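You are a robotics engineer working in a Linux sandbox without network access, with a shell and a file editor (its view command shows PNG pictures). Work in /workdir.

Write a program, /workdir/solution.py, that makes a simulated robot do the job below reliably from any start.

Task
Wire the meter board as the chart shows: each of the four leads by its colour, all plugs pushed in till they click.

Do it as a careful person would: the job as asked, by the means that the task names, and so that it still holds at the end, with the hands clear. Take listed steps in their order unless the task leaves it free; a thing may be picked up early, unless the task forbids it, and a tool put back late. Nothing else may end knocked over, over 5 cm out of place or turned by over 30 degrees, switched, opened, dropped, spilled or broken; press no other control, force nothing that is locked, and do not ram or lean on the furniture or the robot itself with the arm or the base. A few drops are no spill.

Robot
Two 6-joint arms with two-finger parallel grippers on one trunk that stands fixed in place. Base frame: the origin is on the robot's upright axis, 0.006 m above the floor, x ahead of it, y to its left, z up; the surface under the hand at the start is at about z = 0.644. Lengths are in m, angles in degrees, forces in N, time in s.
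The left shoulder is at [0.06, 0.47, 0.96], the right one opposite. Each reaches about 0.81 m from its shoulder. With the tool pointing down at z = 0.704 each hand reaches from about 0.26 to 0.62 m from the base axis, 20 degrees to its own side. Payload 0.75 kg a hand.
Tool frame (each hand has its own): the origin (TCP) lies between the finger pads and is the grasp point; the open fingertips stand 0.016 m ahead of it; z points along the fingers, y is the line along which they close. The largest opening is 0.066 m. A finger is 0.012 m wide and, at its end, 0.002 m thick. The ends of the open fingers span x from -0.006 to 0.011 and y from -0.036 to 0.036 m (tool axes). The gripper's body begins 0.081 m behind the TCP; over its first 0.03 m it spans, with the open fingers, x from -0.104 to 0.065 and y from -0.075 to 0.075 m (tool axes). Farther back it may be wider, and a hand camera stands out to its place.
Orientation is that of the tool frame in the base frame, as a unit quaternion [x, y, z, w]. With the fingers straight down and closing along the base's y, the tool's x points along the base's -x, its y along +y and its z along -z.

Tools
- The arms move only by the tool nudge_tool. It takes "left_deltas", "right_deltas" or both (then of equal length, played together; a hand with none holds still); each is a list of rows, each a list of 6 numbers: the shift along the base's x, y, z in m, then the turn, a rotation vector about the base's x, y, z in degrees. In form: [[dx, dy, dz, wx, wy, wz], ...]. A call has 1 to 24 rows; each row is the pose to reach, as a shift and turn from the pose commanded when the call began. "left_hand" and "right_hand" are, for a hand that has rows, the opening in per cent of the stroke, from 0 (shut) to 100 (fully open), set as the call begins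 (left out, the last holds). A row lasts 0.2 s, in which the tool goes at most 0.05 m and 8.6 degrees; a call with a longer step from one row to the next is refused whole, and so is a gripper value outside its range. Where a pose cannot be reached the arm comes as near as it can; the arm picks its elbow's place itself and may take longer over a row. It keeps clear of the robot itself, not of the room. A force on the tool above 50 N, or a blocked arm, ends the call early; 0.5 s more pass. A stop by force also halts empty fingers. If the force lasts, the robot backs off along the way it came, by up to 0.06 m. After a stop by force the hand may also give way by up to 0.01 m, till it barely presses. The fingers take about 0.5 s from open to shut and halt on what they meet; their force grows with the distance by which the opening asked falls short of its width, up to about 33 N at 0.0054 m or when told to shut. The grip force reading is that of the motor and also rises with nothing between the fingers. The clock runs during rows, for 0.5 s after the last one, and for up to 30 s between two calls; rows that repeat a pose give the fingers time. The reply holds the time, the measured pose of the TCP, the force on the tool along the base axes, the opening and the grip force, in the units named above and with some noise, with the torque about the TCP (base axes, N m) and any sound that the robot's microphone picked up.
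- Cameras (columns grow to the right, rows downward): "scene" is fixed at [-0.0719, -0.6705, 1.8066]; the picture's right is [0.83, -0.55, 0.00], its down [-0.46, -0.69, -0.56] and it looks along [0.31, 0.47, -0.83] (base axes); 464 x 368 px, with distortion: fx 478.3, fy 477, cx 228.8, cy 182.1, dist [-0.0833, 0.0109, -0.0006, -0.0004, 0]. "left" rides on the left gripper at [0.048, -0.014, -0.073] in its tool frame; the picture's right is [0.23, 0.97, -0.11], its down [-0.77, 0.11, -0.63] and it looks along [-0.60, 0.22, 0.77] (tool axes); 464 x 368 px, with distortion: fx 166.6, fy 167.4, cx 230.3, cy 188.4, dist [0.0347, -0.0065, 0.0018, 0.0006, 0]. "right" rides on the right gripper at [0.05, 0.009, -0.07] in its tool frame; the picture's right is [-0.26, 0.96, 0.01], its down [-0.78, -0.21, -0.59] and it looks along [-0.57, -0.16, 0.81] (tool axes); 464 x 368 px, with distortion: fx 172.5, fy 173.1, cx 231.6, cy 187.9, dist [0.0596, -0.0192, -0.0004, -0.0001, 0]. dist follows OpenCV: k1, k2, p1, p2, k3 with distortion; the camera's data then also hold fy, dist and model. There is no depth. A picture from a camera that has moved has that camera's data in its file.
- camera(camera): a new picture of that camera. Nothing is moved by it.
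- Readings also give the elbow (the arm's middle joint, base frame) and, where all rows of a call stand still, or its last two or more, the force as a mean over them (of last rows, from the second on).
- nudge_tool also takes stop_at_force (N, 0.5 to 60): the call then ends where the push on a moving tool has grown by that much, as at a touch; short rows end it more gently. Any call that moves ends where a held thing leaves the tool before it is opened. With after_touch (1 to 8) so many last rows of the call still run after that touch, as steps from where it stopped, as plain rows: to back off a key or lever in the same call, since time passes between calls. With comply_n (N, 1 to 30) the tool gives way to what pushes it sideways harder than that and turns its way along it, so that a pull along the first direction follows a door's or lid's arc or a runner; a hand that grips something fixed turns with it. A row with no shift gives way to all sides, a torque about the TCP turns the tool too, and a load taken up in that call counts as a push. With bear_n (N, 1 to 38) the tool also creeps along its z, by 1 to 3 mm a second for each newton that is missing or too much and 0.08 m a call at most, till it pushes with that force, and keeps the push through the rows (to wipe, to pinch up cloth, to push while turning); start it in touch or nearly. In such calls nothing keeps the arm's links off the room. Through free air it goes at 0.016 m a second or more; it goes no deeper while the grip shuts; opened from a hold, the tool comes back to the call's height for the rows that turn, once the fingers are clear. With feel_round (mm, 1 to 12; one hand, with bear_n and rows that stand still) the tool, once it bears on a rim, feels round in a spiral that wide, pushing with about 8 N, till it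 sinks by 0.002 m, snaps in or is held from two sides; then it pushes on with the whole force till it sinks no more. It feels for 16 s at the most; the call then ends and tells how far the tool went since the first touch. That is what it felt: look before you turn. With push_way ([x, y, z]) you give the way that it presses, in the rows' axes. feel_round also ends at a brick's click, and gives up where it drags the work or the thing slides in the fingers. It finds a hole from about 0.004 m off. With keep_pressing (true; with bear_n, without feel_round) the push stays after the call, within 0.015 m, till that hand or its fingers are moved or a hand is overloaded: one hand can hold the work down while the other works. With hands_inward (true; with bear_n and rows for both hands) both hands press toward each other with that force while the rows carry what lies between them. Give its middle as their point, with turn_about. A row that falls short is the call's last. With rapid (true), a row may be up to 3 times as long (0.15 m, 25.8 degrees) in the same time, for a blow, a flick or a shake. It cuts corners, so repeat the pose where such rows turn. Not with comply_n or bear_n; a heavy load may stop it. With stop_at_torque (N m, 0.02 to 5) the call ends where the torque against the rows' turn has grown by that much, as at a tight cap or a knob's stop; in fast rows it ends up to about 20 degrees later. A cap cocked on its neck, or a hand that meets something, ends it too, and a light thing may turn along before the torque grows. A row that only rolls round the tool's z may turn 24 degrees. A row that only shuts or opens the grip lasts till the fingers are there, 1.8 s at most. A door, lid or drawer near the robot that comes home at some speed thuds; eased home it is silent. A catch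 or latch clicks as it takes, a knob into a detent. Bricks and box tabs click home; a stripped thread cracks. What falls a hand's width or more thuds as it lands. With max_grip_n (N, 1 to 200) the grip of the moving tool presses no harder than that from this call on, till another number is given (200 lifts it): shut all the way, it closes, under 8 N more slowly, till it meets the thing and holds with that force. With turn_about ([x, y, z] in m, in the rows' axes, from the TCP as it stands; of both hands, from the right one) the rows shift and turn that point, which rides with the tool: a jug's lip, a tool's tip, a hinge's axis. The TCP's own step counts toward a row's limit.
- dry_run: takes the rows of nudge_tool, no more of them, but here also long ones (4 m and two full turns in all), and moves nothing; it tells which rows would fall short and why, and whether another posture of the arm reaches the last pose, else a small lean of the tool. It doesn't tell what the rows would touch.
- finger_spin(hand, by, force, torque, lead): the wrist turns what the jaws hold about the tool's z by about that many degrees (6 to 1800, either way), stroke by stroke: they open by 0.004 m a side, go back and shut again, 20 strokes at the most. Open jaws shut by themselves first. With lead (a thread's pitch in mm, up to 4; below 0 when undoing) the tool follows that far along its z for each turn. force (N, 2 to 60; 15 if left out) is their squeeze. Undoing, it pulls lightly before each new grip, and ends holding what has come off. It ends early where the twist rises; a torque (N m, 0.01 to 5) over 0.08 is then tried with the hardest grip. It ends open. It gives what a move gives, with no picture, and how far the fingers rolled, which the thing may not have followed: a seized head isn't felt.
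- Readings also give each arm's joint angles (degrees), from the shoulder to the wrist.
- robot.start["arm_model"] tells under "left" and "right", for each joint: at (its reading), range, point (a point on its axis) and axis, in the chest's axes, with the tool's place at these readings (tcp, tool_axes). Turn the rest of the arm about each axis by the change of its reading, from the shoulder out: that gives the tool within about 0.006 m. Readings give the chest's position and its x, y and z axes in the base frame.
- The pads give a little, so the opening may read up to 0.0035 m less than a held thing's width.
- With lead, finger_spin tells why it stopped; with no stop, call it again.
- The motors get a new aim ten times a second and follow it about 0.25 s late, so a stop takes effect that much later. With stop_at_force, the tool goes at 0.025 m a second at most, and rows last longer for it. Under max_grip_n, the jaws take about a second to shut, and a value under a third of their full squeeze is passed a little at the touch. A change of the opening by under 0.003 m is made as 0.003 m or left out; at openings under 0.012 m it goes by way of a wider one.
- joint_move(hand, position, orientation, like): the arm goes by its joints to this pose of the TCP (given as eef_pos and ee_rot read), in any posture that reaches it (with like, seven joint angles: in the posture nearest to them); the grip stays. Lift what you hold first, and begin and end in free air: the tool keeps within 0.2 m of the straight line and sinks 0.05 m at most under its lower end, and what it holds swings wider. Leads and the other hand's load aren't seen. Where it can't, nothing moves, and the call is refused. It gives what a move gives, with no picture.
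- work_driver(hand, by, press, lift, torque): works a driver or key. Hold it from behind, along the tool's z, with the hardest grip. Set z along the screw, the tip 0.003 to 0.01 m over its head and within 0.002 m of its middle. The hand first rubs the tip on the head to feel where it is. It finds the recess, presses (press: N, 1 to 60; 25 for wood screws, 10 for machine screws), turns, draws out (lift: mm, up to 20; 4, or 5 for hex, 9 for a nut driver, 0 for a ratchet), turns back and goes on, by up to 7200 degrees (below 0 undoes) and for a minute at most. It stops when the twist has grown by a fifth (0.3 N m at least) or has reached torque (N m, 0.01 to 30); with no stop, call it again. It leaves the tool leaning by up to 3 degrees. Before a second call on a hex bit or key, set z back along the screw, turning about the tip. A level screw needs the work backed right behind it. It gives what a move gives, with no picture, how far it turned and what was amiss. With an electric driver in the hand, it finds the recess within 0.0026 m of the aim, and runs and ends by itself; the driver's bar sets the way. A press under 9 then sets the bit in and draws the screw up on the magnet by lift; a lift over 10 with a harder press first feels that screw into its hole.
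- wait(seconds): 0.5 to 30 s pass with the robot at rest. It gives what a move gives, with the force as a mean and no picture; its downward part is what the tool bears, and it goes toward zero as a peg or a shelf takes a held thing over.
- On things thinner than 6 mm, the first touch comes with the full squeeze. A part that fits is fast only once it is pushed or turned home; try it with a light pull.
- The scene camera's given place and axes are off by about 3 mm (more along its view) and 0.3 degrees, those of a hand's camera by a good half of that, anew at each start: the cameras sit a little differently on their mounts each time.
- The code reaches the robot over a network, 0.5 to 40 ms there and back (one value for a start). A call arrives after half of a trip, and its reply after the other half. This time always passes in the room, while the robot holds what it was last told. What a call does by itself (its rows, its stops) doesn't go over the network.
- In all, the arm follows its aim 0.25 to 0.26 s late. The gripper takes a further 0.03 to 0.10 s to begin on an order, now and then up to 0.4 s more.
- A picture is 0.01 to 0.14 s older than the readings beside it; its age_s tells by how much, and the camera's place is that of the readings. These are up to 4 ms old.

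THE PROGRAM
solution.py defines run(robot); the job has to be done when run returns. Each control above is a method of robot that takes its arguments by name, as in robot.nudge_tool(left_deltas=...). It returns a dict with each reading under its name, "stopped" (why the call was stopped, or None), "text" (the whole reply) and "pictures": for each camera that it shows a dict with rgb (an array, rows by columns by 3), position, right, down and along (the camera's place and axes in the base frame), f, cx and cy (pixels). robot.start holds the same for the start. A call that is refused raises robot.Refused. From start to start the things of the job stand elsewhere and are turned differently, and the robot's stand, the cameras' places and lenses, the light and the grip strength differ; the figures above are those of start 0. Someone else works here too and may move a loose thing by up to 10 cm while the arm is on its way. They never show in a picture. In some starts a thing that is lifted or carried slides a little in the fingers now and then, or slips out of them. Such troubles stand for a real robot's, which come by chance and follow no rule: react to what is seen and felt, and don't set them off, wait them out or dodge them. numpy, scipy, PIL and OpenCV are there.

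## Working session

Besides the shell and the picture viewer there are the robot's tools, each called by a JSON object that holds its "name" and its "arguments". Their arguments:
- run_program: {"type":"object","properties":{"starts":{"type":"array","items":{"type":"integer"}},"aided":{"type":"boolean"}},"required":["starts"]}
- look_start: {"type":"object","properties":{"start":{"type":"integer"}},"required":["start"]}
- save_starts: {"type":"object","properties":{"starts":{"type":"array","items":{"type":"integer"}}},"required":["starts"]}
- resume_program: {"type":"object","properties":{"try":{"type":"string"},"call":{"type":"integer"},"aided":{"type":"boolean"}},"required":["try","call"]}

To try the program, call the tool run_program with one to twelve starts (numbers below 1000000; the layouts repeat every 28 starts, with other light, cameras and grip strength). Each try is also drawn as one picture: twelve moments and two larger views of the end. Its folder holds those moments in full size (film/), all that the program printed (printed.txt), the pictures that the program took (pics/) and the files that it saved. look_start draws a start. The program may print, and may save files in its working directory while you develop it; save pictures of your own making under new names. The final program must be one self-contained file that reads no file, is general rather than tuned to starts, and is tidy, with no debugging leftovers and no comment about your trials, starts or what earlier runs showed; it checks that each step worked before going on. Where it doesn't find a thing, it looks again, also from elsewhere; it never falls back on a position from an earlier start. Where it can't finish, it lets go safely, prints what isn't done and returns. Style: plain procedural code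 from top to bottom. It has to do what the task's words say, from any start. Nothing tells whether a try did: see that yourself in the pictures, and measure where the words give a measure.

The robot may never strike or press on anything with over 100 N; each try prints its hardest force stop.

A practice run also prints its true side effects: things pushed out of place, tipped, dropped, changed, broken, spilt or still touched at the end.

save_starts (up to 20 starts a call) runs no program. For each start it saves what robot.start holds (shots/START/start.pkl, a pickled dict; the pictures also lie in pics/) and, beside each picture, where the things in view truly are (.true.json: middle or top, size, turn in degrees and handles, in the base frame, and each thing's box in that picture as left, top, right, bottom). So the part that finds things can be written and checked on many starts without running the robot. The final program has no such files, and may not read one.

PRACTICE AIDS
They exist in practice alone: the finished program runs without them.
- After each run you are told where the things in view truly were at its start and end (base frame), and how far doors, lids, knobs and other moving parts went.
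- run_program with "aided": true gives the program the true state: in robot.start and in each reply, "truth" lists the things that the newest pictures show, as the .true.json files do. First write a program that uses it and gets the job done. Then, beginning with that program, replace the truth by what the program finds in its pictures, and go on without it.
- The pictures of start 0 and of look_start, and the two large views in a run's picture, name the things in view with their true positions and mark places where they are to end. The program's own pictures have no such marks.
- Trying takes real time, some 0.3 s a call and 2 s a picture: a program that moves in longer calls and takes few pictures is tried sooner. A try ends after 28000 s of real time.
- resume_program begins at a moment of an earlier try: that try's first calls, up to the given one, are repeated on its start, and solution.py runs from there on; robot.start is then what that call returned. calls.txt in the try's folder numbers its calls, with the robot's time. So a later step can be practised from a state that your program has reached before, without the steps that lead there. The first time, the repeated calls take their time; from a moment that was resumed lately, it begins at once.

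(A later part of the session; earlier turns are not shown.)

```bash
cd /workdir && cat src/f_plugs.py src/h_survey.py src/i_plan.py
```

```text
# ---------------------------------------------------------------- finding plugs

def new_plug(world, colour, kind, middle, axes):
    """A plug by the middle of its body and its axes: x toward the tip, z up."""
    scale = world["board"]["scale"] * MM
    return {"colour": colour, "kind": kind, "middle": middle, "axes": axes, "scale": scale,
            "size": np.array(PLUGS[kind][:3]) * scale, "tip": PLUGS[kind][4] * scale}


def heading(plug):
    return np.degrees(np.arctan2(plug["axes"][1, 0], plug["axes"][0, 0]))


def in_patch(plug, patch, points):
    """Where points given in a plug's axes appear in a patch, and the patch's mm for each metre there."""
    seen = (plug["middle"] + points @ plug["axes"].T - patch["eye"]) @ patch["axes"]
    return seen[..., :2] * patch["range"] / seen[..., 2:], patch["range"] / seen[..., 2]


def outline_distance(plug, patch, places):
    """How far places of a patch lie outside the outline of the plug's body and boot (mm)."""
    signs, scale, half = np.array(list(itertools.product((1, -1), repeat=3))), plug["scale"], plug["size"] / 2
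    rounding = PLUGS[plug["kind"]][3] * scale
    boot = np.where(signs[:, :1] > 0, [0, 1.4, 1.4], [10, 0.3, 0.3]) * signs * scale - [half[0], 0, 0]
    distances = []
    for corners, radius in ((signs * (half - rounding), rounding), (boot, 2.6 * scale)):
        flat, zoom = in_patch(plug, patch, corners)
        normals = unit((flat[:, None] - flat)[~np.eye(8, dtype=bool)][:, ::-1] * [1, -1] + 1e-12)
        distances.append((places @ normals.T - (normals @ flat.T + radius * zoom).max(1)).max(-1))
    return np.minimum(*distances)


def cut_patch(view, plug):
    """The surroundings of a plug as a camera aimed straight at it would see them, in mm at its distance."""
    sight = plug["middle"] - view["eye"]
    across = unit(np.cross(view["axes"][:, 1], sight))
    patch = {"eye": view["eye"], "axes": np.c_[across, np.cross(unit(sight), across), unit(sight)],
             "range": np.linalg.norm(sight) / MM}
    steps = np.arange(-36, 36, 0.3)
    grid = plane(steps, steps, patch["range"])
    pixels, masks = project(view, view["eye"] + grid @ patch["axes"].T), colour_masks(view)
    others = np.float32(sum(masks.values()) - masks[plug["colour"]] > 0.5)
    known = sample(view["clear"] * (1 - cv2.dilate(others, np.ones((3, 3)))), pixels) > 0.9
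    inside = np.uint8(sample(masks[plug["colour"]], pixels) > 0.5)
    edge = cv2.morphologyEx(inside, cv2.MORPH_GRADIENT, cv2.getStructuringElement(cv2.MORPH_CROSS, (3, 3))) > 0
    known_places = np.s_[::3, ::3]
    return dict(patch, edge=grid[edge & known, :2], places=grid[known_places][known[known_places], :2],
                inside=inside[known_places][known[known_places]])


def fit_plug(plug, views, spread):
    """Fit a plug to its outlines. Spread: how far its place (mm), turn (degrees) and size (mm) may be off."""
    patches, x = [cut_patch(view, plug) for view in views], np.zeros(9)

    def changed(x):
        shift, twist, growth = (x * spread).reshape(3, 3)
        return dict(plug, middle=plug["middle"] + plug["axes"] @ shift * MM,
                    axes=plug["axes"] @ turn(np.radians(twist)), size=plug["size"] + growth * MM)

    def misses(x):
        trial = changed(x)
        return np.concatenate([outline_distance(trial, patch, patch["edge"]) for patch in patches])

    nearness = np.concatenate([np.full(len(patch["edge"]), min(100 / patch["range"], 1.0)) for patch in patches])
    for tolerance in np.r_[np.geomspace(2.5, 0.4, 9), [0.4] * 3]:
        miss = misses(x)
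        slope = np.array([misses(x + step) - miss for step in 1e-3 * np.eye(9)]) / 1e-3
        cable = np.array([-plug["size"][0] / 2 - 15 * plug["scale"], 0, 0])
        off_cable = np.concatenate([np.linalg.norm(patch["edge"] - in_patch(changed(x), patch, cable)[0], axis=1) > 6
                                    for patch in patches])
        weight = 0.2 * off_cable * (nearness / tolerance) ** 2 / (1 + (miss / tolerance) ** 2 / 2) ** 2
        x = x - np.linalg.solve((slope * weight) @ slope.T + np.eye(9), (slope * weight) @ miss + x)
    distance = np.concatenate([outline_distance(changed(x), patch, patch["places"]) for patch in patches])
    inside = np.concatenate([patch["inside"] for patch in patches])
    filled = inside[distance < -0.7].sum() / (np.sum(distance < -0.7) + 5)
    traced = np.sum(np.abs(misses(x)) * np.sqrt(nearness) < 0.6) / (2.7 * np.sum(np.abs(distance) < 0.9) + 30)
    return dict(changed(x), filled=filled, traced=traced, quality=filled ** 3 * min(traced, 1.0))


def plug_spots(mask, size):
    """Grid cells and headings at which a lead's top view (1 mm a cell) looks like a plug, the likeliest first."""
    length, width = size[:2] / MM / 2
    wide = cv2.morphologyEx(np.uint8(blur(mask, 2) > 0.3), cv2.MORPH_OPEN, np.ones((41, 41)))
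    mask = mask * (1 - cv2.dilate(wide, np.ones((31, 31))))
    cells, scores = plane(np.arange(-32, 33), np.arange(-32, 33), 0), []
    for yaw in range(0, 360, 10):
        x, y, _ = np.moveaxis(cells @ level_axes(yaw), 2, 0)
        y, beside, behind = np.abs(y), np.abs(x) < length, np.abs(x + length + 8) < 5
        parts = ((1.0, beside & (y < width - 1)), (0.5, behind & (y < 2.5)), (-0.4, behind & (np.abs(y - 7.5) < 2)),
                 (-0.4, beside & (np.abs(y - width - 4) < 1.5)), (-0.6, (np.abs(x - length - 7) < 3.5) & (y < width)))
        scores.append(cv2.filter2D(mask, -1, sum(weight * part / part.sum() for weight, part in parts)))
    score, yaws, spots = np.max(scores, axis=0), 10.0 * np.argmax(scores, axis=0), []
    while score.max() > 0.8 and len(spots) < 6:
        i, j = np.unravel_index(score.argmax(), score.shape)
        spots.append((i, j, yaws[i, j]))
        cv2.circle(score, (int(j), int(i)), 11, 0, -1)
    return spots


def before_board(world, points):
    """How far points lie in front of the devices' faces."""
    return (world["board"]["first"] - points) @ level_axes(world["board"]["yaw"])[:, 0]


def fit_lying(world, colour, middle, yaw, views):
    """The kind and pose of plug, lying on any of its faces near this place, that fits the views best."""
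    fits = []
    for kind, roll in itertools.product(sorted({SOCKETS[name][1] for name in open_sockets(world, colour)}), (0, 90)):
        if roll == 0 or kind != "power":
            plug = new_plug(world, colour, kind, middle, level_axes(yaw) @ turn([np.radians(roll), 0, 0]))
            plug["middle"] = np.r_[middle[:2], world["table"] + plug["size"][1 if roll else 2] / 2]
            spread = np.array([[4, 4, 2], [4, 2, 12], [1.2, 0.6, 0.4] if kind == "small usb" else [0.3, 0.2, 0.2]])
            spread[:2] = spread[:2, [0, 2, 1] if roll else [0, 1, 2]]
            fits.append(dict(fit_plug(plug, views, spread.ravel()), on_side=roll > 0))
    return max(fits, key=lambda fit: fit["quality"] - 0.08 * fit["on_side"])


def open_sockets(world, colour):
    return [name for name in CHART[colour] if name not in world["seated"]]


def find_plugs(world, views, colour):
    """The loose plugs of a lead that the views show."""
    points = plane(np.arange(0.14, 0.64, MM), np.arange(-0.62, 0.62, MM), world["table"] + 7 * MM)
    mask = top_view(views, points)[0][colour] * (before_board(world, points) > 9 * MM)
    plugs = []
    for i, j, yaw in plug_spots(mask, new_plug(world, colour, SOCKETS[CHART[colour][1]][1], None, None)["size"]):
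        showing = [view for view in views if sample(view["clear"], project(view, points[i, j][None, None])) > 0.9]
        showing = sorted(showing, key=lambda view: np.linalg.norm(view["eye"] - points[i, j]))[:3]
        if showing and all(np.linalg.norm(np.cross(unit(points[i, j] - showing[0]["eye"]),
                                                   seated["middle"] - showing[0]["eye"])) > 14 * MM
                           for seated in world["seated"].values() if seated["colour"] == colour):
            plugs.append(fit_lying(world, colour, points[i, j], yaw, showing))
    kept = []
    for plug in sorted(plugs, key=lambda plug: -plug["quality"]):
        if plug["quality"] > 0.3 and all(np.linalg.norm(plug["middle"] - other["middle"]) > 10 * MM for other in kept):
            kept.append(plug)
    P('   found', colour, [dsc(p) for p in kept])  #D
    return kept[:len(open_sockets(world, colour))]
def dsc(p): return '%s %s y%.0f t%.0f r%.0f f%.2f q%.2f' % (p['kind'][:3], np.round(p['middle'] * 1000, 1), heading(p), np.degrees(np.arcsin(p['axes'][2, 0])), np.degrees(np.arctan2(*p['axes'][2, 1:])), p['filled'], p['quality'])  #D


# ---------------------------------------------------------------- the survey

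def own_views(world, arm):
    return [view for view in world["views"] if view["arm"] is arm]


def park(world, arm):
    """Take the hand up and aside, out of the other one's way."""
    for x, y, rise in ((0.33, 0.40, 0.30), (0.36, 0.36, 0.26), (0.38, 0.33, 0.20)):
        place = np.array([x, y * arm["side"], world["table"] + rise])
        if np.linalg.norm(tool_pose(arm)[0] - place) < 0.02 \
                or travel(arm, (place, tool_axes(-15 * arm["side"], 15)), world["table"] + 0.1):
            return


def take_turn(world, arm):
    """Make this arm the working one."""
    for other in world["arms"]:
        if other is not arm:
            park(world, other)


def look_from(world, arm, poses, height):
    """The views from those of the poses that the arm can reach."""
    return [look(arm) for pose in poses if travel(arm, pose, world["table"] + height, 100)]


def look_from_best(arm, poses, costs, height):
    """The view, as a list of one or none, from the reachable pose of least cost and awkwardness."""
    strain = postures(arm, poses)[1]
    for index in np.argsort(strain + costs)[:6]:
        if strain[index] < 1 and travel(arm, poses[index], height, 100):
            return [look(arm)]
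    return []


def side_poses(world, arm, rows):
    """Poses for an arm from rows of x, y, height over the table, yaw, pitch and roll given for the left arm."""
    side = arm["side"]
    return [(np.array([x, y * side, world["table"] + z]), tool_axes(yaw * side, pitch, roll * side))
            for x, y, z, yaw, pitch, roll in rows]


def survey_table(world):
    """Calibrate the arms on views from above and find the table's height."""
    rows = np.array([[0.42, 0.25, 0.21, 10, 0, -12], [0.36, 0.10, 0.22, 20, 20, 0], [0.33, 0.16, 0.29, -10, 5, 10],
                     [0.34, 0.28, 0.21, -35, 20, -8], [0.38, 0.33, 0.30, -15, 15, 0]])
    for arm in world["arms"]:
        swing(arm, solve(arm, *side_poses(world, arm, rows[-1:])[0], arm["q"])[0])
    for shift in ([0, 0, 0, 0, 0, 0], [0.03, 0, 0, -10, 8, 0], [-0.03, 0, 0.01, 10, 5, 0]):
        for arm in world["arms"]:
            views = look_from(world, arm, side_poses(world, arm, rows + shift), 0.2)
            if views and "colours" not in arm:
                find_mount(arm, views)
                find_colours(arm, views, world["table"])
            add_views(world, views)
        if calibrate(world) > 0.35 and min(len(own_views(world, arm)) for arm in world["arms"]) >= 4:
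            height, agreement = find_table(world["views"], world["table"])
            if agreement > 0.4:
                world["table"] = height
                return True
    return False


def survey_board(world):
    """Find the board from nearer by."""
    rows = np.array([[0.38, 0.30, 0.14, -10, 15, 0], [0.36, 0.17, 0.12, 10, 25, 0], [0.37, 0.06, 0.14, 0, 25, 0]])
    for shift in ([0, 0, 0, 0, 0, 0], [0.05, 0.04, 0, 0, 5, 0], [0.03, -0.03, 0, -15, 10, 0]):
        for arm in world["arms"]:
            take_turn(world, arm)
            add_views(world, look_from(world, arm, side_poses(world, arm, rows + shift), 0.12))
        calibrate(world)
        world["table"] = find_table(world["views"], world["table"], 0.01)[0]
        world["board"] = find_board(world["views"], world["table"])
        if world["board"]["score"] > 0.3:
            return True
    return False


def look_at_socket(world, arm, name, stands):
    """Take close views of a socket; each stand is the tool's place from it (mm: before, left, above)."""
    yaw, views = world["board"]["yaw"], []
    for stand in stands:
        place = socket_guess(world, name) + level_axes(yaw) @ (np.multiply(stand, [-1, 1, 1]) * MM)
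        poses = [(place, tool_axes(yaw, pitch)) for pitch in (25, 32, 18, 39, 45, 12)]
        views += look_from_best(arm, poses, np.arange(len(poses)) * 0.05, place[2])
    return views


def survey_sockets(world):
    """Measure each socket of the chart with the hand on its side, and correct the board's line by them."""
    sides = {name: world["arms"][int(socket_guess(world, name)[1] < 0)] for pair in CHART.values() for name in pair}
    for arm in world["arms"][::-1]:
        take_turn(world, arm)
        for name in sorted(sides, key=lambda name: abs(socket_guess(world, name)[1])):
            if sides[name] is arm:
                add_views(world, look_at_socket(world, arm, name, [(55, 0, 80), (45, 0, 15)]))
    calibrate(world)
    for name, arm in sides.items():
        world["mouths"][name, arm["name"]] = find_socket(world, own_views(world, arm), name)
    found = [(SOCKETS[name][0] * MM, mouth) for (name, _), mouth in world["mouths"].items() if mouth is not None]
    if len(found) < 5:
        return False
    along, first = np.polyfit(*zip(*found), 1)
    world["board"].update(first=first + 0.35 * along * UP, yaw=np.degrees(np.arctan2(along[0], -along[1])),
                          scale=np.linalg.norm(along))
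    return True


def mouth_of(world, arm, name):
    """A socket's mouth as this arm measures it, or None; the arm takes more views where those so far don't do."""
    key = name, arm["name"]
    for stands in ([(55, 0, 80), (55, 0, 25)], [(70, 15, 50), (60, -15, 100)], [(60, -12, 35), (45, 12, 70)]):
        if world["mouths"].get(key) is None:
            add_views(world, look_at_socket(world, arm, name, stands))
            world["mouths"][key] = find_socket(world, own_views(world, arm), name)
    return world["mouths"][key]


def look_at_table(world, spot):
    """A view from above of the table around a spot, with the hand that gets there most easily."""
    spot, choices = np.r_[spot[:2], world["table"]], list(itertools.product(range(-60, 61, 20), (0, 12, 24)))
    poses = [(spot + 0.15 * UP - level_axes(yaw)[:, 0] * (0.012 + 0.003 * pitch), tool_axes(yaw, pitch))
             for yaw, pitch in choices]
    costs = np.abs(choices) @ [0.003, 0.006]
    for arm in sorted(world["arms"], key=lambda arm: (postures(arm, poses)[1] + costs).min() - spot[1] * arm["side"]):
        take_turn(world, arm)
        views = look_from_best(arm, poses, costs, world["table"] + 0.12)
        if views:
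            return views
    return []


def search_lead(world, colour):
    """Look for a lead's loose plugs where they were last seen, then farther round; give them and the views."""
    spots = [plug["middle"] for plug in world["loose"][colour]]
    spots = ([np.mean(spots, axis=0)] if len(spots) > 1 else []) + spots
    middle = np.mean([socket_guess(world, name) for name in CHART[colour]], axis=0)
    spots += [np.array([x, np.clip(middle[1] + y, -0.42, 0.42)]) for y in (0, 0.18, -0.18)
              for x in (middle[0] - 0.09, 0.33)]
    views, plugs = [], []
    for count, spot in enumerate(spots):
        views += look_at_table(world, spot)
        plugs = find_plugs(world, views, colour) if views else []
        good = sum(plug["quality"] > 0.6 for plug in plugs)
        if good == len(open_sockets(world, colour)) or (good and count >= 3):
            break
    world["loose"][colour] = plugs
    return plugs, views


# ---------------------------------------------------------------- planning

def laid(world, plug, spot, yaw):
    """The plug as it would lie flat on the table at a spot."""
    return dict(plug, middle=np.r_[spot[:2], world["table"] + plug["size"][2] / 2], axes=level_axes(yaw),
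                on_side=False)


def at_socket(world, plug, mouth, offset):
    """The plug in line with a socket, its tip at this offset from the mouth (inward, left, up)."""
    axes = level_axes(world["board"]["yaw"])
    return dict(plug, middle=mouth + axes @ offset - axes[:, 0] * (plug["size"][0] / 2 + plug["tip"]), axes=axes,
                on_side=False)


def grip_pose(plug, pitch, along=0.0, above=1.5 * MM):
    """The tool's pose with the pads on a plug's sides and the fingertips this far above its underside."""
    axes = tool_axes(heading(plug), pitch + np.degrees(np.arcsin(plug["axes"][2, 0])))
    position = plug["middle"] + plug["axes"][:, 0] * along - axes @ [2.5 * MM, 0, 13 * MM]
    underside = plug["middle"][2] - plug["size"][1 if plug["on_side"] else 2] / 2
    position[2] = underside + above - min(FINGER_EDGES[1:, 0] * [1, 0, 1] @ axes[2]) * MM
    return position, axes


def raised(pose, height):
    return pose[0] + height * UP, pose[1]


def room_for(world, poses, opening):
    """For each pose, the gap between the gripper and the devices or the plugs that stand out of them."""
    corners = [np.mean(pair, axis=0) for block in FINGER_BLOCKS for pair in itertools.product(block[::2], block)]
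    corners = np.vstack([np.vstack([corners, *FINGER_BLOCKS]) * MM + [0, opening / 2, 0], GRIPPER_BODY])
    positions, axes = map(np.array, zip(*poses))
    points = positions[:, None] + np.vstack([corners, corners * [1, -1, 1]]) @ axes.swapaxes(1, 2)
    tops = world["table"] + 2.25 * (world["board"]["first"][2] - world["table"])
    gaps = [np.maximum(before_board(world, points) - 3 * MM, points[..., 2] - tops)]
    for plug, back in itertools.product(world["seated"].values(), (0, 12 * MM, 24 * MM)):
        gaps.append(np.linalg.norm(points - plug["middle"] + plug["axes"][:, 0] * back, axis=-1) - 9 * MM + back / 5)
    return np.min(gaps, axis=(0, 2))


def grip_costs(world, arm, plugs, pitches):
    """How hard it is to take each lying plug at each pitch; 1 or more where it cannot be done."""
    poses = [grip_pose(plug, pitch) for plug in plugs for pitch in pitches]
    strain = postures(arm, poses + [raised(pose, 0.07) for pose in poses])[1].reshape(2, -1).max(0)
    tight = np.maximum(1.2 - room_for(world, poses, 28 * MM) / (8 * MM), 0)
    return np.maximum(strain, tight).reshape(len(plugs), -1)


def socket_costs(world, arm, plug, name, pitches):
    """How hard it is to bring a plug into a socket at each pitch; 1 or more where it cannot be done."""
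    poses = [grip_pose(at_socket(world, plug, socket_guess(world, name), offset), pitch)
             for offset in ([plug["tip"] + 4 * MM, 0, 0], [-0.03, 0, 0]) for pitch in pitches]
    return postures(arm, poses)[1].reshape(2, -1).max(0)


def direct_plans(world, plug, name):
    """The ways to take a plug straight to its socket, the easiest first."""
    plans = []
    for arm in world["arms"]:
        for pitch, take, bring in zip(PLUG_PITCHES, grip_costs(world, arm, [plug], PLUG_PITCHES)[0],
                                      socket_costs(world, arm, plug, name, PLUG_PITCHES)):
            if max(take, bring) < 0.95 and not plug["on_side"]:
                plans.append({"cost": 0.6 * take + bring + 0.01 * abs(pitch - 22), "arm": arm, "pitch": pitch,
                              "goal": at_socket(world, plug, socket_guess(world, name), [-0.02, 0, 0]),
                              "socket": name})
    return sorted(plans, key=lambda plan: plan["cost"])


def clutter_beside(views, plug, places, ignored):
    """How much lead lies at places (mm along and across) around a plug; the ignored plug is left out."""
    points = plug["middle"] + (places * MM) @ level_axes(heading(plug)).T
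    total, count = 0.0, 1e-3
    for view in views:
        pixels, patch = project(view, points), aim_patch(view, ignored)
        flat = in_patch(ignored, patch, (points - ignored["middle"]) @ ignored["axes"])[0]
        seen = (outline_distance(ignored, patch, flat) > 1.5) * sample(view["clear"], pixels)
        total, count = total + seen * sample(sum(colour_masks(view).values()), pixels), count + seen
    return total / count


def shifting_plans(world, plug, name, views):
    """The ways to lay a plug down where it can be taken to its socket, the best first."""
    mouth, axes = socket_guess(world, name), level_axes(world["board"]["yaw"])
    goals = [laid(world, plug, mouth + axes @ [-before, aside, 0], yaw) for before, aside, yaw in itertools.product(
        (0.07, 0.1, 0.135, 0.17), np.arange(-0.15, 0.16, 0.03), (-40, -20, 0, 20, 40))]
    onward = np.min([np.maximum(grip_costs(world, arm, goals, PLUG_PITCHES[::2]),
                                socket_costs(world, arm, plug, name, PLUG_PITCHES[::2])).min(1)
                     for arm in world["arms"]], axis=0)
    around = plane(np.arange(-25, 30, 2), np.arange(-22, 23, 2), -3)
    costs = onward + [6 * clutter_beside(views, goal, around, plug).mean() + 0.002 * abs(heading(goal))
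                      + np.linalg.norm(goal["middle"] - [plug["middle"], mouth], axis=1).sum() for goal in goals]
    plans = []
    for arm in world["arms"]:
        take, *lay = grip_costs(world, arm, [plug] + goals, SHIFT_PITCHES)
        total = np.where(np.maximum(take, lay) < 0.95, 0.5 * (take + lay) + costs[:, None], np.inf)
        plans += [{"cost": column.min() + 0.005 * abs(pitch - 10), "arm": arm, "pitch": pitch,
                   "goal": goals[column.argmin()], "socket": None}
                  for pitch, column in zip(SHIFT_PITCHES, total.T) if column.min() < np.inf]
    return sorted(plans, key=lambda plan: plan["cost"])


def first_workable(world, plug, plans):
    """The first of the plans whose whole way the robot itself finds in reach, or None."""
    for plan in plans:
        take_turn(world, plan["arm"])
        start, goal = grip_pose(plug, plan["pitch"]), grip_pose(plan["goal"], plan["pitch"])
        if reachable(plan["arm"], [raised(start, 0.07), raised(start, -0.01), *route(start, goal, start[0][2] + 0.05)]):
            return plan
    return None


def pair_up(world, plugs, colour):
    """Each loose plug of a lead with its socket: by its kind, else so that the lead does not cross itself."""
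    names = open_sockets(world, colour)
    if len({SOCKETS[name][1] for name in names}) == 2:
        return [(plug, name) for plug in plugs for name in names if SOCKETS[name][1] == plug["kind"]]
    if len(plugs) == 1:
        return [(plugs[0], min(names, key=lambda name: abs(socket_guess(world, name)[1] - plugs[0]["middle"][1])))]
    left = np.cross(UP, sum(plug["axes"][:, 0] for plug in plugs) + [0.5, 0, 0])
    return list(zip(sorted(plugs, key=lambda plug: -plug["middle"] @ left), names))


def choose_step(world, plugs, colour, views):
    """The plug of a lead to take next and the plan for it, or None."""
    around = plane(np.arange(-14, 24, 2), np.arange(-18, 19, 1.5), -3)
    options = []
    for plug, name in pair_up(world, plugs, colour):
        plans = direct_plans(world, plug, name)
        setbacks = sum(np.linalg.norm(spot - plug["middle"]) < 15 * MM for spot in world["setbacks"])
        cost = (plans[0]["cost"] * 0.3 if plans else 1.0) + 5 * clutter_beside(views, plug, around, plug).mean()
        options.append((cost + 0.7 * setbacks - plug["quality"], plug, name, plans if setbacks % 3 < 2 else []))
    for _, plug, name, plans in sorted(options, key=lambda option: option[0]):
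        plan = first_workable(world, plug, plans) \
            or first_workable(world, plug, shifting_plans(world, plug, name, views))
        if plan:
            return plug, plan
    return None
```

```bash
cd /workdir && cat src/j_hand.py src/z_main.py; cat lib.py ed.py build.py devwrap.py
```

```text
# ---------------------------------------------------------------- handling plugs

def set_fingers(arm, width):
    send(arm, [arm["aim"]] * 4, 100 * width / STROKE)


def holding(arm, plug):
    return arm["width"] > min(plug["size"]) - 3.5 * MM


def in_hand(arm, held):
    """The held plug, which is kept in tool axes, in base axes."""
    position, axes = tool_pose(arm)
    return dict(held, middle=position + axes @ held["middle"], axes=axes @ held["axes"])


def as_held(arm, plug):
    position, axes = tool_pose(arm)
    return dict(plug, middle=(plug["middle"] - position) @ axes, axes=axes.T @ plug["axes"])


def pose_for(held, plug):
    """The tool's pose that brings the held plug to the place of the given one."""
    axes = plug["axes"] @ held["axes"].T
    return plug["middle"] - axes @ held["middle"], axes


def choose_grip(views, plug):
    """Where along a plug the fingers find most room: the shift, the gap on either side, and whether it is tight."""
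    xs, gaps = np.arange(-20, 21), np.arange(1, 15)
    sides = [clutter_beside(views, plug, plane(xs, side * (plug["size"][1] / MM / 2 + gaps), -2), plug)
             for side in (1, -1)]
    choices = []
    for shift in (-1, -3, 1, -5, 3, -7):
        taken = [(clutter[np.abs(xs - shift + 2) <= 10] > 0.4).mean(0) for clutter in sides]
        free = np.array([np.argmax(np.r_[row, 1] > 0.1) for row in taken])
        choices.append((np.sum(taken / gaps) + 0.01 * abs(shift + 1), shift, free))
    _, shift, free = min(choices, key=lambda choice: choice[0])
    return shift * MM, np.clip(np.maximum(free - 5, free / 2 - 1), 2, 8) * MM, free.min() < 5


def let_go(world, arm):
    """Ease off, open the fingers a little and lift them clear."""
    send(arm, [arm["q"] - arm["lag"][:, 0]])
    set_fingers(arm, max(arm["width"], 10 * MM) + 15 * MM)
    position, axes = tool_pose(arm)
    back = level_axes(world["board"]["yaw"])[:, 0] * -12 * MM
    move(arm, [(position + 0.025 * UP + 0.3 * back, axes), (position + 0.06 * UP + back, axes)], stride=0.012)


def pick(world, arm, plug, pitch):
    """Look closely at a plug and take it by its sides; give it in tool axes, or None."""
    views = []
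    for height, back in ((0.075, 0.0006 * pitch), (0.032, 0.0)):
        position, axes = raised(grip_pose(plug, pitch), height)
        pose = position - level_axes(heading(plug))[:, 0] * back, axes
        if not travel(arm, pose, world["table"] + (0.0 if views else 0.11), 45 if views else 60):
            return None
        views.append(look(arm))
        plug = fit_lying(world, plug["colour"], plug["middle"], heading(plug), views)
        P('   close', dsc(plug), plug['size'] / plug['scale'], plug['on_side'])  #D
        if plug["quality"] < 0.35:
            return None
    along, gaps, tight = choose_grip(views, plug)
    width = plug["size"][2 if plug["on_side"] else 1]
    position, axes = grip_pose(plug, pitch, along, (5 if tight else 1.5) * MM)
    pose = position + axes[:, 1] * (gaps[0] - gaps[1]) / 2, axes
    set_fingers(arm, width + gaps.sum())
    correction = np.zeros(3)
    for _ in range(3):
        aim = pose[0] + correction, axes
        move(arm, [raised(aim, 0.022), aim], stride=0.006, free=False)
        miss = tool_pose(arm)[0] - pose[0]
        P('   down', along * 1000, gaps * 1000, tight, miss * 1000, arm['force'])  #D
        if np.linalg.norm(miss[:2]) < 3 * MM and abs(miss[2]) < 1.8 * MM:
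            break
        correction -= np.clip(0.7 * miss, -2 * MM, 2 * MM)
    if miss[2] < 4 * MM:
        set_fingers(arm, 0)
        P('   shut', arm['width'] * 1000, width * 1000, (tool_pose(arm)[0] - pose[0]) * 1000)  #D
        if abs(arm["width"] + PAD_GIVE - width) < 2.2 * MM:
            held = as_held(arm, plug)
            ahead = unit(held["axes"][:, 0] * [1, 0, 1])
            squared = np.c_[ahead, [0, 1, 0], np.cross(ahead, [0, 1, 0])]
            return dict(held, middle=held["middle"] * [1, 0, 1],
                        axes=squared @ turn([np.pi / 2 * plug["on_side"], 0, 0]))
    let_go(world, arm)
    return None


def check_held(arm, held):
    """See how the plug sits in the fingers now; None if it is gone or no longer recognised."""
    if not holding(arm, held):
        return None
    view, before = look(arm), in_hand(arm, held)
    plug = fit_plug(before, [view], np.array([0.8, 0.4, 0.8, 0.2, 0.7, 0.2, 0.05, 0.3, 0.3]))
    if plug["quality"] < 0.7:
        starts = [dict(before, middle=before["middle"] + before["axes"][:, 2] * drop * MM,
                       axes=before["axes"] @ turn([0, np.radians(tilt), 0]))
                  for drop, tilt in itertools.product((-5, 0, 4), (-15, 0, 15))]
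        fits = [fit_plug(start, [view], np.array([2, 0.4, 2, 0.2, 6, 0.2, 0.05, 0.3, 0.2])) for start in starts]
        best = max(fits, key=lambda fit: fit["quality"])
        plug = best if best["quality"] > plug["quality"] + 0.08 else plug
    sight, shift = unit(before["middle"] - view["eye"]), plug["middle"] - before["middle"]
    limit = 1.5 * max(np.linalg.norm(np.cross(shift, sight)) - 0.7 * MM, 0)
    plug["middle"] = plug["middle"] + sight * (np.clip(shift @ sight, -limit, limit) - shift @ sight)
    P('   held', dsc(plug), shift @ before['axes'] * 1000, (plug['middle'] - before['middle']) @ before['axes'] * 1000, np.degrees(turn_between(before['axes'], plug['axes'])) @ before['axes'])  #D
    arm.setdefault('dbg', []).append((view, plug))  #D
    return as_held(arm, plug) if plug["quality"] > 0.3 else None


def lay_down(world, arm, held, goal):
    """Put the held plug down as the goal lies, and let go of it."""
    if held["on_side"]:
        goal = dict(goal, middle=goal["middle"] + 3 * MM * UP, axes=goal["axes"] @ turn([np.pi / 2, 0, 0]))
    pose = raised(pose_for(held, goal), 1 * MM)
    if travel(arm, raised(pose, 0.02), pose[0][2] + 0.05):
        move(arm, [pose], stride=0.007, free=False)
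    else:
        move(arm, [raised(tool_pose(arm), pose[0][2] - tool_pose(arm)[0][2])], stride=0.01, free=False)
    let_go(world, arm)


def press(arm, pose, way, force):
    """Aim at a pose just ahead and lean on the joints so that the tool pushes this way with about this force."""
    q = solve(arm, *pose, arm["q"])[0]
    sag, lag = arm["lag"].T
    torques = true_chain(arm, q)[2][:3].T @ way * force
    return send(arm, [q - sag + lag * np.clip((q - arm["q"]) / 0.001, -1, 1) + torques / STIFFNESS])


def tip_offset(world, arm, held, mouth):
    """Where the held plug's tip is from the socket's mouth: inward, left, up."""
    plug = in_hand(arm, held)
    tip = plug["middle"] + plug["axes"][:, 0] * (plug["size"][0] / 2 + plug["tip"])
    return (tip - mouth) @ level_axes(world["board"]["yaw"])


def push_home(world, arm, held, mouth, trial_force):
    """Push ever harder until the plug clicks; give up at the trial force unless its tip has gone in."""
    way, axes = level_axes(world["board"]["yaw"])[:, 0], tool_pose(arm)[1]
    depth, force = tip_offset(world, arm, held, mouth)[0], 4.0
    for _ in range(20):
        done = press(arm, (tool_pose(arm)[0] + way * 2 * MM, axes), way, force)
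        gain = tip_offset(world, arm, held, mouth)[0] - depth
        depth += gain
        P('      push', force, tip_offset(world, arm, held, mouth) * 1000, arm['force'], arm['clicked'])  #D
        if arm["clicked"]:
            return True
        on_face = depth < 3 * MM and gain < 0.6 * MM and force >= trial_force
        if on_face or not done or np.linalg.norm(arm["force"]) > 43 or depth > held["tip"] + 7 * MM:
            break
        force += 1.5 if gain > 1.5 * MM else 4.0
    return False


def insert(world, arm, held, mouth):
    """Feel the held plug into a socket and push it home; give whether it clicked, and how it is held."""
    board = level_axes(world["board"]["yaw"])
    cells = plane(*[np.arange(-7, 7.1, 0.2) * MM] * 2, 0)[..., :2]
    misses, depths, correction = [], [], np.zeros(2)

    def pose(depth, offset=(0, 0)):
        return pose_for(held, at_socket(world, held, mouth, np.r_[depth, offset]))

    if not travel(arm, pose(-0.03), pose(0)[0][2] + 0.02):
        return False, held
    move(arm, [pose(-14 * MM)], stride=0.005)
    for attempt in range(16):
        seen = check_held(arm, held)
        if seen is None or not 6 < np.degrees(np.arcsin(seen["axes"][2, 0])) < 55:
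            break
        if np.linalg.norm(tip_offset(world, arm, seen, mouth) - tip_offset(world, arm, held, mouth)) > 1.5 * MM:
            misses, depths = [], []
        held = seen

        # An error of range shows as a wrong depth of touch, and lies along the camera's line of sight.
        sight = (mouth - camera_pose(arm, arm["q"])[0]) @ board
        middle = 0.6 * np.median(depths) * sight[1:] / sight[0] if depths else np.zeros(2)
        chance = (1 + (((cells - middle) / [1.6 * MM, 2.4 * MM]) ** 2).sum(-1)) ** -2.5
        for miss in misses:
            chance *= np.interp(np.abs(cells - miss).max(-1), [0.7 * MM, 1.7 * MM], [0.15, 1])
        aim = cells.reshape(-1, 2)[blur(chance, 4).argmax()]

        for _ in range(4):
            move(arm, [pose(-14 * MM, aim + correction), pose(-2.5 * MM, aim + correction)], stride=0.004)
            near = tip_offset(world, arm, held, mouth)
            correction = np.clip(correction - 0.5 * (near[1:] - aim), -4 * MM, 4 * MM)
            P('      near', aim * 1000, near * 1000, correction * 1000)  #D
            if np.abs(near[1:] - aim).max() < 1.2 * MM:
                break
        move(arm, [pose(2 * MM, aim)], stride=0.002, free=False)
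        touch = tip_offset(world, arm, held, mouth)
        P('    touch', attempt, touch * 1000, arm['force'])  #D
        if holding(arm, held) and (arm["clicked"] or push_home(world, arm, held, mouth, 12 if attempt < 6 else 20)):
            return True, held
        misses.append((near[1:] + 2 * touch[1:]) / 3)
        depth = tip_offset(world, arm, held, mouth)[0]
        depths += [depth - 0.5 * MM] if depth < 4 * MM else []
        position, axes = tool_pose(arm)
        move(arm, [(position - board[:, 0] * (depth + 14 * MM), axes)], stride=0.004)
        if not arm["synced"]:
            swing(arm, arm["q"])
    return False, held


def handle(world, plug, plan):
    """Carry out a plan for a plug: into its socket, or to a better place on the table."""
    arm, name, colour = plan["arm"], plan["socket"], plug["colour"]
    mouth = mouth_of(world, arm, name) if name else None
    held = pick(world, arm, plug, plan["pitch"]) if mouth is not None or not name else None
    if held is None:
        world["setbacks"].append(plug["middle"])
        return
    move(arm, [raised(tool_pose(arm), 0.03)], stride=0.012)
    goal = plan["goal"]
    if name:
        goal = laid(world, plug, plug["middle"], heading(plug))
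        if held["kind"] == SOCKETS[name][1] and not held["on_side"]:
            clicked, held = insert(world, arm, held, mouth)
            if clicked:
                P('SEATED', name, arm['name'], plan['pitch'], (tip_offset(world, arm, held, mouth) - [held['tip'], 0, 0]) * 1000)  #D
                world["seated"][name] = at_socket(world, held, mouth, [held["tip"], 0, 0])
                world["loose"][colour] = [other for other in world["loose"][colour] if other is not plug]
                let_go(world, arm)
                return
            yaw = world["board"]["yaw"]
            goal = laid(world, plug, mouth - level_axes(yaw)[:, 0] * 0.08, yaw)
    if holding(arm, held):
        lay_down(world, arm, held, goal)
    else:
        let_go(world, arm)
    plug["middle"] = tool_pose(arm)[0]


# ---------------------------------------------------------------- the job

def plugs_in_the_way(world, colour):
    """How much this lead, once it is wired, would lie over the loose plugs of the others."""
    middle = np.mean([socket_guess(world, name)[1] for name in CHART[colour]])
    return sum(np.interp(abs(plug["middle"][1] - middle), [0.07, 0.14], [1, 0])
               for other in CHART if other != colour for plug in world["loose"][other])


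def wire_lead(world, colour):
    """Plug in both ends of a lead, looking anew before each step."""
    for _ in range(7):
        if not open_sockets(world, colour):
            return
        plugs, views = search_lead(world, colour)
        step = choose_step(world, plugs, colour, views) if plugs else None
        if step is None:
            P('NO STEP', colour)  #D
            return
        P('PLAN', colour, dsc(step[0]), step[1]['arm']['name'], step[1]['pitch'], step[1]['socket'] or 'SHIFT ' + dsc(step[1]['goal']), round(step[1]['cost'], 2))  #D
        handle(world, *step)


def run(robot):
    arms = [make_arm(robot, name) for name in ("left", "right")]
    world = {"arms": arms, "views": [], "pairs": [], "mouths": {}, "seated": {}, "setbacks": [],
             "table": min(arm["tcp"][2] for arm in arms) - 0.3}
    globals()['W'] = world  #D
    if survey_table(world) and survey_board(world) and survey_sockets(world):
        P('SURVEY', round(world['table'], 4), {k: np.round(v, 3).tolist() for k, v in world['board'].items()})  #D
        above = [view for view in world["views"] if view["eye"][2] > world["table"] + 0.16]
        world["loose"] = {colour: find_plugs(world, above, colour) for colour in CHART}
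        for _ in range(2):
            waiting = [colour for colour in CHART if open_sockets(world, colour)]
            while waiting:
                waiting.sort(key=lambda colour: plugs_in_the_way(world, colour))
                wire_lead(world, waiting.pop(0))
    for arm in arms:
        park(world, arm)
    missing = [f"{colour} lead to {name}" for colour in CHART for name in open_sockets(world, colour)]
    print("Not plugged in: " + ", ".join(missing) if missing else "All four leads are plugged in.")
import glob,os,sys,json,pickle,time
_D=os.path.dirname(os.path.abspath(__file__))
for _f in sorted(glob.glob(_D+'/src/[a-y]_*.py')): exec(compile(open(_f).read(),_f,'exec'))
np.set_printoptions(precision=2,suppress=True,linewidth=200)
from mont import mont
class Dummy:
    def __init__(s,n): s.start=pickle.load(open(f'{_D}/shots/{n}/start.pkl','rb'))
def loadpic(f):
    d=json.load(open(f[:-4]+'.json')); d['rgb']=cv2.imread(f)[:,:,::-1].copy()
    for k in('position','right','down','along','dist'): d[k]=np.array(d[k])
    return d
def viewof(arm,pic,width=0.066):
    axes=picture_axes(pic)@arm['mount_axes'].T
    arm['q']=solve(arm,pic['position']-axes@arm['mount'],axes,arm['at'],chain)[0];arm['width']=width
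    return make_view(arm,pic)
def bgr(im): return np.uint8(np.clip(im,0,1)*255)[...,::-1].copy() if im.ndim==3 else cv2.cvtColor(np.uint8(np.clip(im,0,1)*255),cv2.COLOR_GRAY2BGR)
EU=np.array([57.3]*10+[1000]*3+[57.3]*3)
class Done(BaseException): pass
def rundir(r): return glob.glob(f'{_D}/runs/{r.replace("_","_start") if "start" not in r else r}')[0]
class Replay:
    class Refused(Exception): pass
    def __init__(s,r,stop=None): s.start,s.log=pickle.load(open(rundir(r)+'/log.pkl','rb'));s.i=0;s.stop=stop or len(s.log)
    def __getattr__(s,n):
        if n.startswith('__'): raise AttributeError(n)
        def f(**k):
            while n!='dry_run' and s.i<s.stop and s.log[s.i][0]=='dry_run': s.i+=1
            if s.i>=s.stop: raise Done()
            if n=='dry_run' and s.log[s.i][0]!=n: return {'text':'every row is in reach'}
            m,kk,r=s.log[s.i];s.i+=1
            if m!=n: print('DIVERGED at',s.i,m,n);raise Done()
            if isinstance(r,str): raise s.Refused(r)
            r=dict(r)
            if r.get('pictures'): r['pictures']={c:dict(p,rgb=cv2.imdecode(p['rgb'],1)) for c,p in r['pictures'].items()}
            s.last=r;return r
        return f
VERB=[0]
def P(*a):
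    if VERB[0]: print(*a)
def replay(r,main='src/z_main.py',stop=None):
    exec(compile(open(f'{_D}/{main}').read(),main,'exec'),globals());rb=Replay(r,stop)
    try: run(rb)
    except Done: pass
    return W
def strip(W):
    for a in W['arms']: a['robot']=None
    return W
COL=dict(yellow=(1,1,0),blue=(0,.5,1),red=(1,0,0),purple=(.8,0,1))
def draw_fit(view,plug,k=1.25):
    pa=cut_patch(view,plug);st=np.arange(-30,30,0.25/k);g=plane(st,st,pa['range']);px=project(view,view['eye']+g@pa['axes'].T)
    im=bgr(sample(view['rgb'],px)**0.8*(0.6+0.4*sample(view['clear'],px))[...,None]);d=outline_distance(plug,pa,g[...,:2]);im[np.abs(d)<0.12/k]=(0,255,0)
    e=np.int32((pa['edge'][::4]+30)*4*k+.5);e=e[(e>=0).all(1)&(e<len(st)).all(1)];im[e[:,0],e[:,1]]=(255,255,255)
    return im.transpose(1,0,2)[::-1,::-1].copy()
import re,glob
def _find(a):
    fs=[f for f in glob.glob('src/*.py') if a in open(f).read()];assert len(fs)==1,(fs,a);return fs[0]
def sub(a,b):
    f=_find(a);s=open(f).read();assert s.count(a)==1,(s.count(a),a);open(f,'w').write(s.replace(a,b))
def swap(name,new):
    f=_find('\ndef %s('%name);s=open(f).read();m=re.search(r'^def %s\(.*?(?=\n\n\n|\Z)'%name,s,re.S|re.M)
    if not new: open(f,'w').write(s[:m.start()]+s[m.end()+3:] if m.end()<len(s) else s[:m.start()-2]);return
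    open(f,'w').write(s[:m.start()]+new.strip('\n')+('\n' if m.end()==len(s) else '')+s[m.end():])
import glob,sys
# build.py dev|final [main file]
mode=sys.argv[1];main=sys.argv[2] if len(sys.argv)>2 else 'src/z_main.py'
s=''.join(open(f).read() for f in sorted(glob.glob('src/[a-y]_*.py'))+[main])
if mode=='final': s=''.join(l for l in s.splitlines(True) if not l.rstrip().endswith('#D'))
else: s+=open('devwrap.py').read()
compile(s,'solution.py','exec');open('solution.py','w').write(s);print(len(s.splitlines()),'lines')


import pickle, time, traceback, sys
np.set_printoptions(precision=2, suppress=True, linewidth=220)
_LOG = []; _OUT = [sys.stdout]
def P(*a): print('[%d]' % len(_LOG), *a, file=_OUT[0], flush=True)
class _Rec:
    def __init__(s, r): s.r = r; s.start = r.start; s.Refused = r.Refused
    def __getattr__(s, n):
        def f(**k):
            try: r = getattr(s.r, n)(**k)
            except s.Refused as e:
                _LOG.append((n, k, str(e))); P('REFUSED', n, str(e)[:200]); raise
            d = dict(r)
            if d.get('pictures'): d['pictures'] = {c: dict(p, rgb=cv2.imencode('.png', p['rgb'])[1]) for c, p in d['pictures'].items()}
            _LOG.append((n, k, d)); s.last = r
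            x = [l for l in r['text'].split('\n') if not l.startswith(('left_', 'right_', 'chest', 'time_s', 'left joints', 'right joints', 'taken', 'every row', 'stops so far'))]
            if x: P('>>', n, str(x)[:260])
            return r
        return f
_run = run
def run(robot):
    _OUT[0] = open('out.txt', 'w'); t = time.time()
    try: _run(_Rec(robot))
    except Exception: P(traceback.format_exc()); print('CRASH')
    finally:
        P('real', round(time.time() - t)); pickle.dump((robot.start, _LOG), open('log.pkl', 'wb'))
```

View /workdir/start0/pics/000_scene.png

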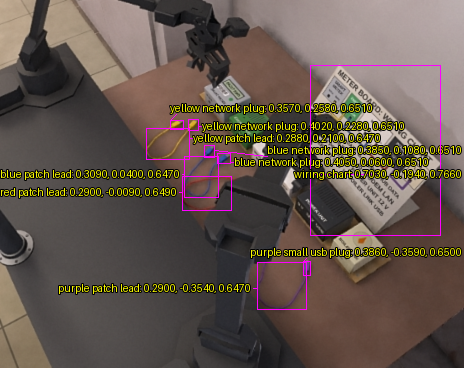

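```bash
cd /workdir && cat st.py mp.py mont.py; python3 st.py | head -70; ls runs
```

```text
import json,pickle,numpy as np
names=set()
for s in range(30):
    T={}
    for c in ['scene','left','right']:
        for t in json.load(open(f'shots/{s}/pics/000_{c}.true.json'))['things']:
            T[(t['name'],tuple(t.get('centre',t.get('top',[0]))))]=t
    names|={k[0] for k in T}
    st=pickle.load(open(f'shots/{s}/start.pkl','rb'))
    pl=[t for t in T.values() if 'plug' in t['name']]
    z=min(t['foot_top_z'][0] for t in pl)
    print(s,'z',z,'hz',round(st['left_eef_pos'][2]-z,2),' '.join(f"{t['name'][0]}{'s' if 'small' in t['name'] else ''}({t['centre'][0]:.2f},{t['centre'][1]:.2f},{t['yaw']+90:.0f}{'' if t['tilt']==90 else ',T%d'%t['tilt']})" for t in pl))
print(names)
import sys,glob
from mont import mont
# mp.py out cols scale run pattern...
run=sys.argv[4]
d=glob.glob(f'runs/{run}*')[0]
fs=[]
for p in sys.argv[5:]: fs+=sorted(glob.glob(f'{d}/pics/{p}*.png'))
print([f.split('/')[-1] for f in fs])
mont(fs,sys.argv[1],int(sys.argv[2]),float(sys.argv[3]),rot=True)
import sys,cv2,numpy as np
def mont(files,out,cols=2,scale=2,rot=False):
    ims=[]
    for f in files:
        im=cv2.imread(f) if isinstance(f,str) else f
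        if rot: im=im[::-1,::-1]
        ims.append(cv2.resize(im,None,fx=scale,fy=scale,interpolation=cv2.INTER_CUBIC))
    h=max(i.shape[0] for i in ims);w=max(i.shape[1] for i in ims)
    rows=(len(ims)+cols-1)//cols
    M=np.zeros((rows*h,cols*w,3),np.uint8)
    for k,i in enumerate(ims): M[k//cols*h:k//cols*h+i.shape[0],k%cols*w:k%cols*w+i.shape[1]]=i
    cv2.imwrite(out,M)
if __name__=='__main__':
    mont(sys.argv[4:],sys.argv[1],int(sys.argv[2]),float(sys.argv[3]))
0 z 0.644 hz 0.31 y(0.36,0.26,3) y(0.40,0.23,23) b(0.39,0.11,23) b(0.41,0.06,7) r(0.40,-0.03,-60) r(0.34,-0.08,-16) p(0.34,-0.24,58) ps(0.39,-0.36,43)
1 z 0.767 hz 0.25 y(0.41,0.28,8) y(0.42,0.17,29) b(0.47,0.20,-17) b(0.46,0.10,1) r(0.40,0.02,39) r(0.41,-0.08,13) p(0.48,-0.26,3) ps(0.38,-0.44,-53)
2 z 0.775 hz 0.31 y(0.38,0.32,-18) y(0.40,0.23,6) b(0.37,0.03,50) b(0.36,-0.03,62) r(0.52,-0.19,-39) r(0.43,-0.22,16) p(0.43,-0.28,-18) ps(0.32,-0.36,-18)
3 z 0.705 hz 0.38 y(0.44,0.26,-6) y(0.44,0.18,-19) b(0.39,0.00,70) b(0.46,-0.05,70) r(0.48,-0.19,-20) r(0.44,-0.22,-4) p(0.41,-0.29,49) ps(0.43,-0.35,21)
4 z 0.651 hz 0.35 y(0.46,0.39,8) y(0.44,0.30,0) b(0.39,0.08,-64) b(0.40,0.04,-26) r(0.41,0.01,49) r(0.45,-0.03,78) p(0.45,-0.21,12) ps(0.41,-0.29,13)
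5 z 0.747 hz 0.27 y(0.46,0.28,-13) y(0.37,0.23,-31) b(0.38,0.13,-12) b(0.36,0.09,43,T85) r(0.40,0.03,-14) r(0.39,-0.05,-21) p(0.45,-0.29,-36) ps(0.37,-0.32,-59)
6 z 0.721 hz 0.25 y(0.43,0.30,-18) y(0.35,0.25,-17) b(0.47,0.13,-9) b(0.40,0.05,-12) r(0.39,-0.09,-25) r(0.41,-0.16,5) p(0.42,-0.29,25) ps(0.46,-0.40,12)
7 z 0.756 hz 0.31 y(0.41,0.29,-24) y(0.43,0.26,-5) b(0.41,0.15,-4) b(0.45,0.09,17) r(0.42,-0.09,-47) r(0.43,-0.11,-16) p(0.36,-0.16,38) ps(0.36,-0.24,69)
8 z 0.846 hz 0.26 y(0.45,0.42,-46) y(0.44,0.34,-25) b(0.47,0.15,-25) b(0.41,0.12,8) r(0.48,-0.06,-53) r(0.46,-0.07,-29) p(0.38,-0.13,48) ps(0.40,-0.18,51)
9 z 0.743 hz 0.31 y(0.42,0.19,-34) y(0.41,0.16,-8) b(0.40,0.12,16) b(0.42,0.00,33) r(0.37,-0.08,-22) r(0.37,-0.10,22) p(0.33,-0.24,59) ps(0.43,-0.27,52)
10 z 0.847 hz 0.3 y(0.39,0.47,-64) y(0.45,0.38,-21) b(0.48,0.21,-48) b(0.31,0.09,-83) r(0.40,-0.09,-14) r(0.43,-0.12,10) p(0.40,-0.16,7) ps(0.43,-0.34,-10)
11 z 0.733 hz 0.31 y(0.37,0.40,24) y(0.36,0.28,-8) b(0.39,0.12,-45) b(0.45,0.11,-57) r(0.43,-0.01,-43) r(0.27,-0.07,-79) p(0.43,-0.22,2) ps(0.43,-0.33,5)
12 z 0.82 hz 0.26 y(0.43,0.45,7) y(0.38,0.25,-23) b(0.43,0.23,1) b(0.41,0.07,-26) r(0.50,-0.01,-33) r(0.49,-0.09,-14) p(0.45,-0.17,23) ps(0.49,-0.24,13)
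13 z 0.66 hz 0.29 y(0.43,0.32,-38) y(0.35,0.23,-56) b(0.29,0.11,30) b(0.38,0.01,26,T89) r(0.43,0.03,-11) r(0.42,-0.06,-11) p(0.28,-0.11,-17) ps(0.28,-0.16,4)
14 z 0.828 hz 0.26 y(0.43,0.36,15) y(0.48,0.36,33) b(0.41,0.16,-42) b(0.44,0.08,-7) r(0.41,0.04,6) r(0.38,-0.12,-35) p(0.50,-0.30,-21) ps(0.53,-0.34,8)
15 z 0.72 hz 0.25 y(0.46,0.34,29) y(0.51,0.20,16) b(0.48,0.04,3) b(0.40,0.01,-58) r(0.46,-0.04,43) r(0.52,-0.14,42) p(0.48,-0.28,-38) ps(0.38,-0.35,-42)
16 z 0.744 hz 0.31 y(0.36,0.38,-1) y(0.40,0.32,14) b(0.40,0.12,32) b(0.44,0.03,2) r(0.36,-0.06,-72,T89) r(0.34,-0.10,-22) p(0.35,-0.25,-47) ps(0.32,-0.34,-12)
17 z 0.635 hz 0.33 y(0.33,0.33,17) y(0.35,0.19,4) b(0.41,0.15,-6) b(0.41,0.04,-17) r(0.40,-0.09,13) r(0.41,-0.17,13) p(0.32,-0.04,-5) ps(0.29,-0.23,-44)
18 z 0.648 hz 0.36 y(0.35,0.17,-46) y(0.26,0.12,-40) b(0.29,-0.00,-3) b(0.32,-0.03,38) r(0.45,-0.11,-15) r(0.45,-0.16,-12) p(0.42,-0.28,-57) ps(0.34,-0.39,-57)
19 z 0.792 hz 0.31 y(0.41,0.46,18) y(0.41,0.32,35) b(0.49,0.25,18) b(0.50,0.10,4) r(0.53,0.05,0) r(0.49,-0.05,-10) p(0.46,-0.17,50) ps(0.49,-0.31,53)
20 z 0.758 hz 0.3 y(0.43,0.44,24) y(0.49,0.31,12) b(0.49,0.20,-30) b(0.40,0.12,-61) r(0.40,0.06,-19) r(0.43,0.01,-1) p(0.40,-0.12,-46) ps(0.36,-0.14,-11)
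21 z 0.741 hz 0.33 y(0.43,0.36,-22) y(0.45,0.29,13) b(0.40,0.20,40) b(0.46,0.14,40) r(0.40,0.15,-15,T88) r(0.42,0.01,-20) p(0.41,-0.06,65) ps(0.48,-0.15,61)
22 z 0.704 hz 0.27 y(0.31,0.25,57) y(0.36,0.22,57,T89) b(0.47,0.09,-21) b(0.44,0.07,-7) r(0.37,0.04,51) r(0.45,-0.01,70) p(0.42,-0.17,-69,T89) ps(0.34,-0.26,-29)
23 z 0.664 hz 0.34 y(0.30,0.26,8) y(0.35,0.15,-16) b(0.47,-0.01,-58) b(0.38,-0.09,-64,T89) r(0.48,-0.10,-26) r(0.45,-0.17,-25) p(0.38,-0.27,-43) ps(0.32,-0.29,-61)
24 z 0.642 hz 0.28 y(0.33,0.25,58) y(0.43,0.13,38) b(0.40,0.03,25) b(0.40,-0.04,46) r(0.31,-0.05,25,T87) r(0.41,-0.14,23) p(0.41,-0.21,-2) ps(0.41,-0.37,-19)
25 z 0.704 hz 0.33 y(0.51,0.50,-8) y(0.52,0.38,-20) b(0.44,0.21,-67) b(0.46,0.14,-35) r(0.46,0.11,-25) r(0.37,0.03,-33) p(0.49,-0.19,56) ps(0.49,-0.23,71)
26 z 0.663 hz 0.36 y(0.38,0.35,20) y(0.38,0.29,41) b(0.39,0.15,-24) b(0.33,0.11,-26) r(0.43,0.00,-54) r(0.39,-0.07,-53) p(0.33,-0.20,-27) ps(0.31,-0.23,2)
27 z 0.724 hz 0.35 y(0.44,0.46,-3) y(0.37,0.31,-25) b(0.37,0.19,32) b(0.47,0.09,30) r(0.34,0.11,8,T89) r(0.40,-0.07,-21) p(0.40,-0.17,11) ps(0.41,-0.27,4)
28 z 0.644 hz 0.33 y(0.39,0.28,15) y(0.41,0.23,26) b(0.39,0.11,23) b(0.41,0.06,7) r(0.40,-0.03,-59) r(0.34,-0.08,-17) p(0.34,-0.24,56) ps(0.39,-0.36,41)
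29 z 0.767 hz 0.33 y(0.41,0.28,8) y(0.42,0.17,28) b(0.47,0.20,-15) b(0.45,0.10,2) r(0.40,0.02,39) r(0.41,-0.08,13) p(0.48,-0.26,3) ps(0.38,-0.44,-53)
{'food carton', 'yellow patch lead', 'purple usb plug', 'red patch lead', 'blue patch lead', 'yellow network plug', 'wiring chart', 'blue network plug', 'purple patch lead', 'toilet roll', 'red power plug', 'preserving jar', 'purple small usb plug', 'food tin'}
002_start1
004_start0
005_start0
005_start1
005_start8
006_start0
006_start1
007_start0
008_start0
009_start0
009_start1
009_start13
009_start8
```

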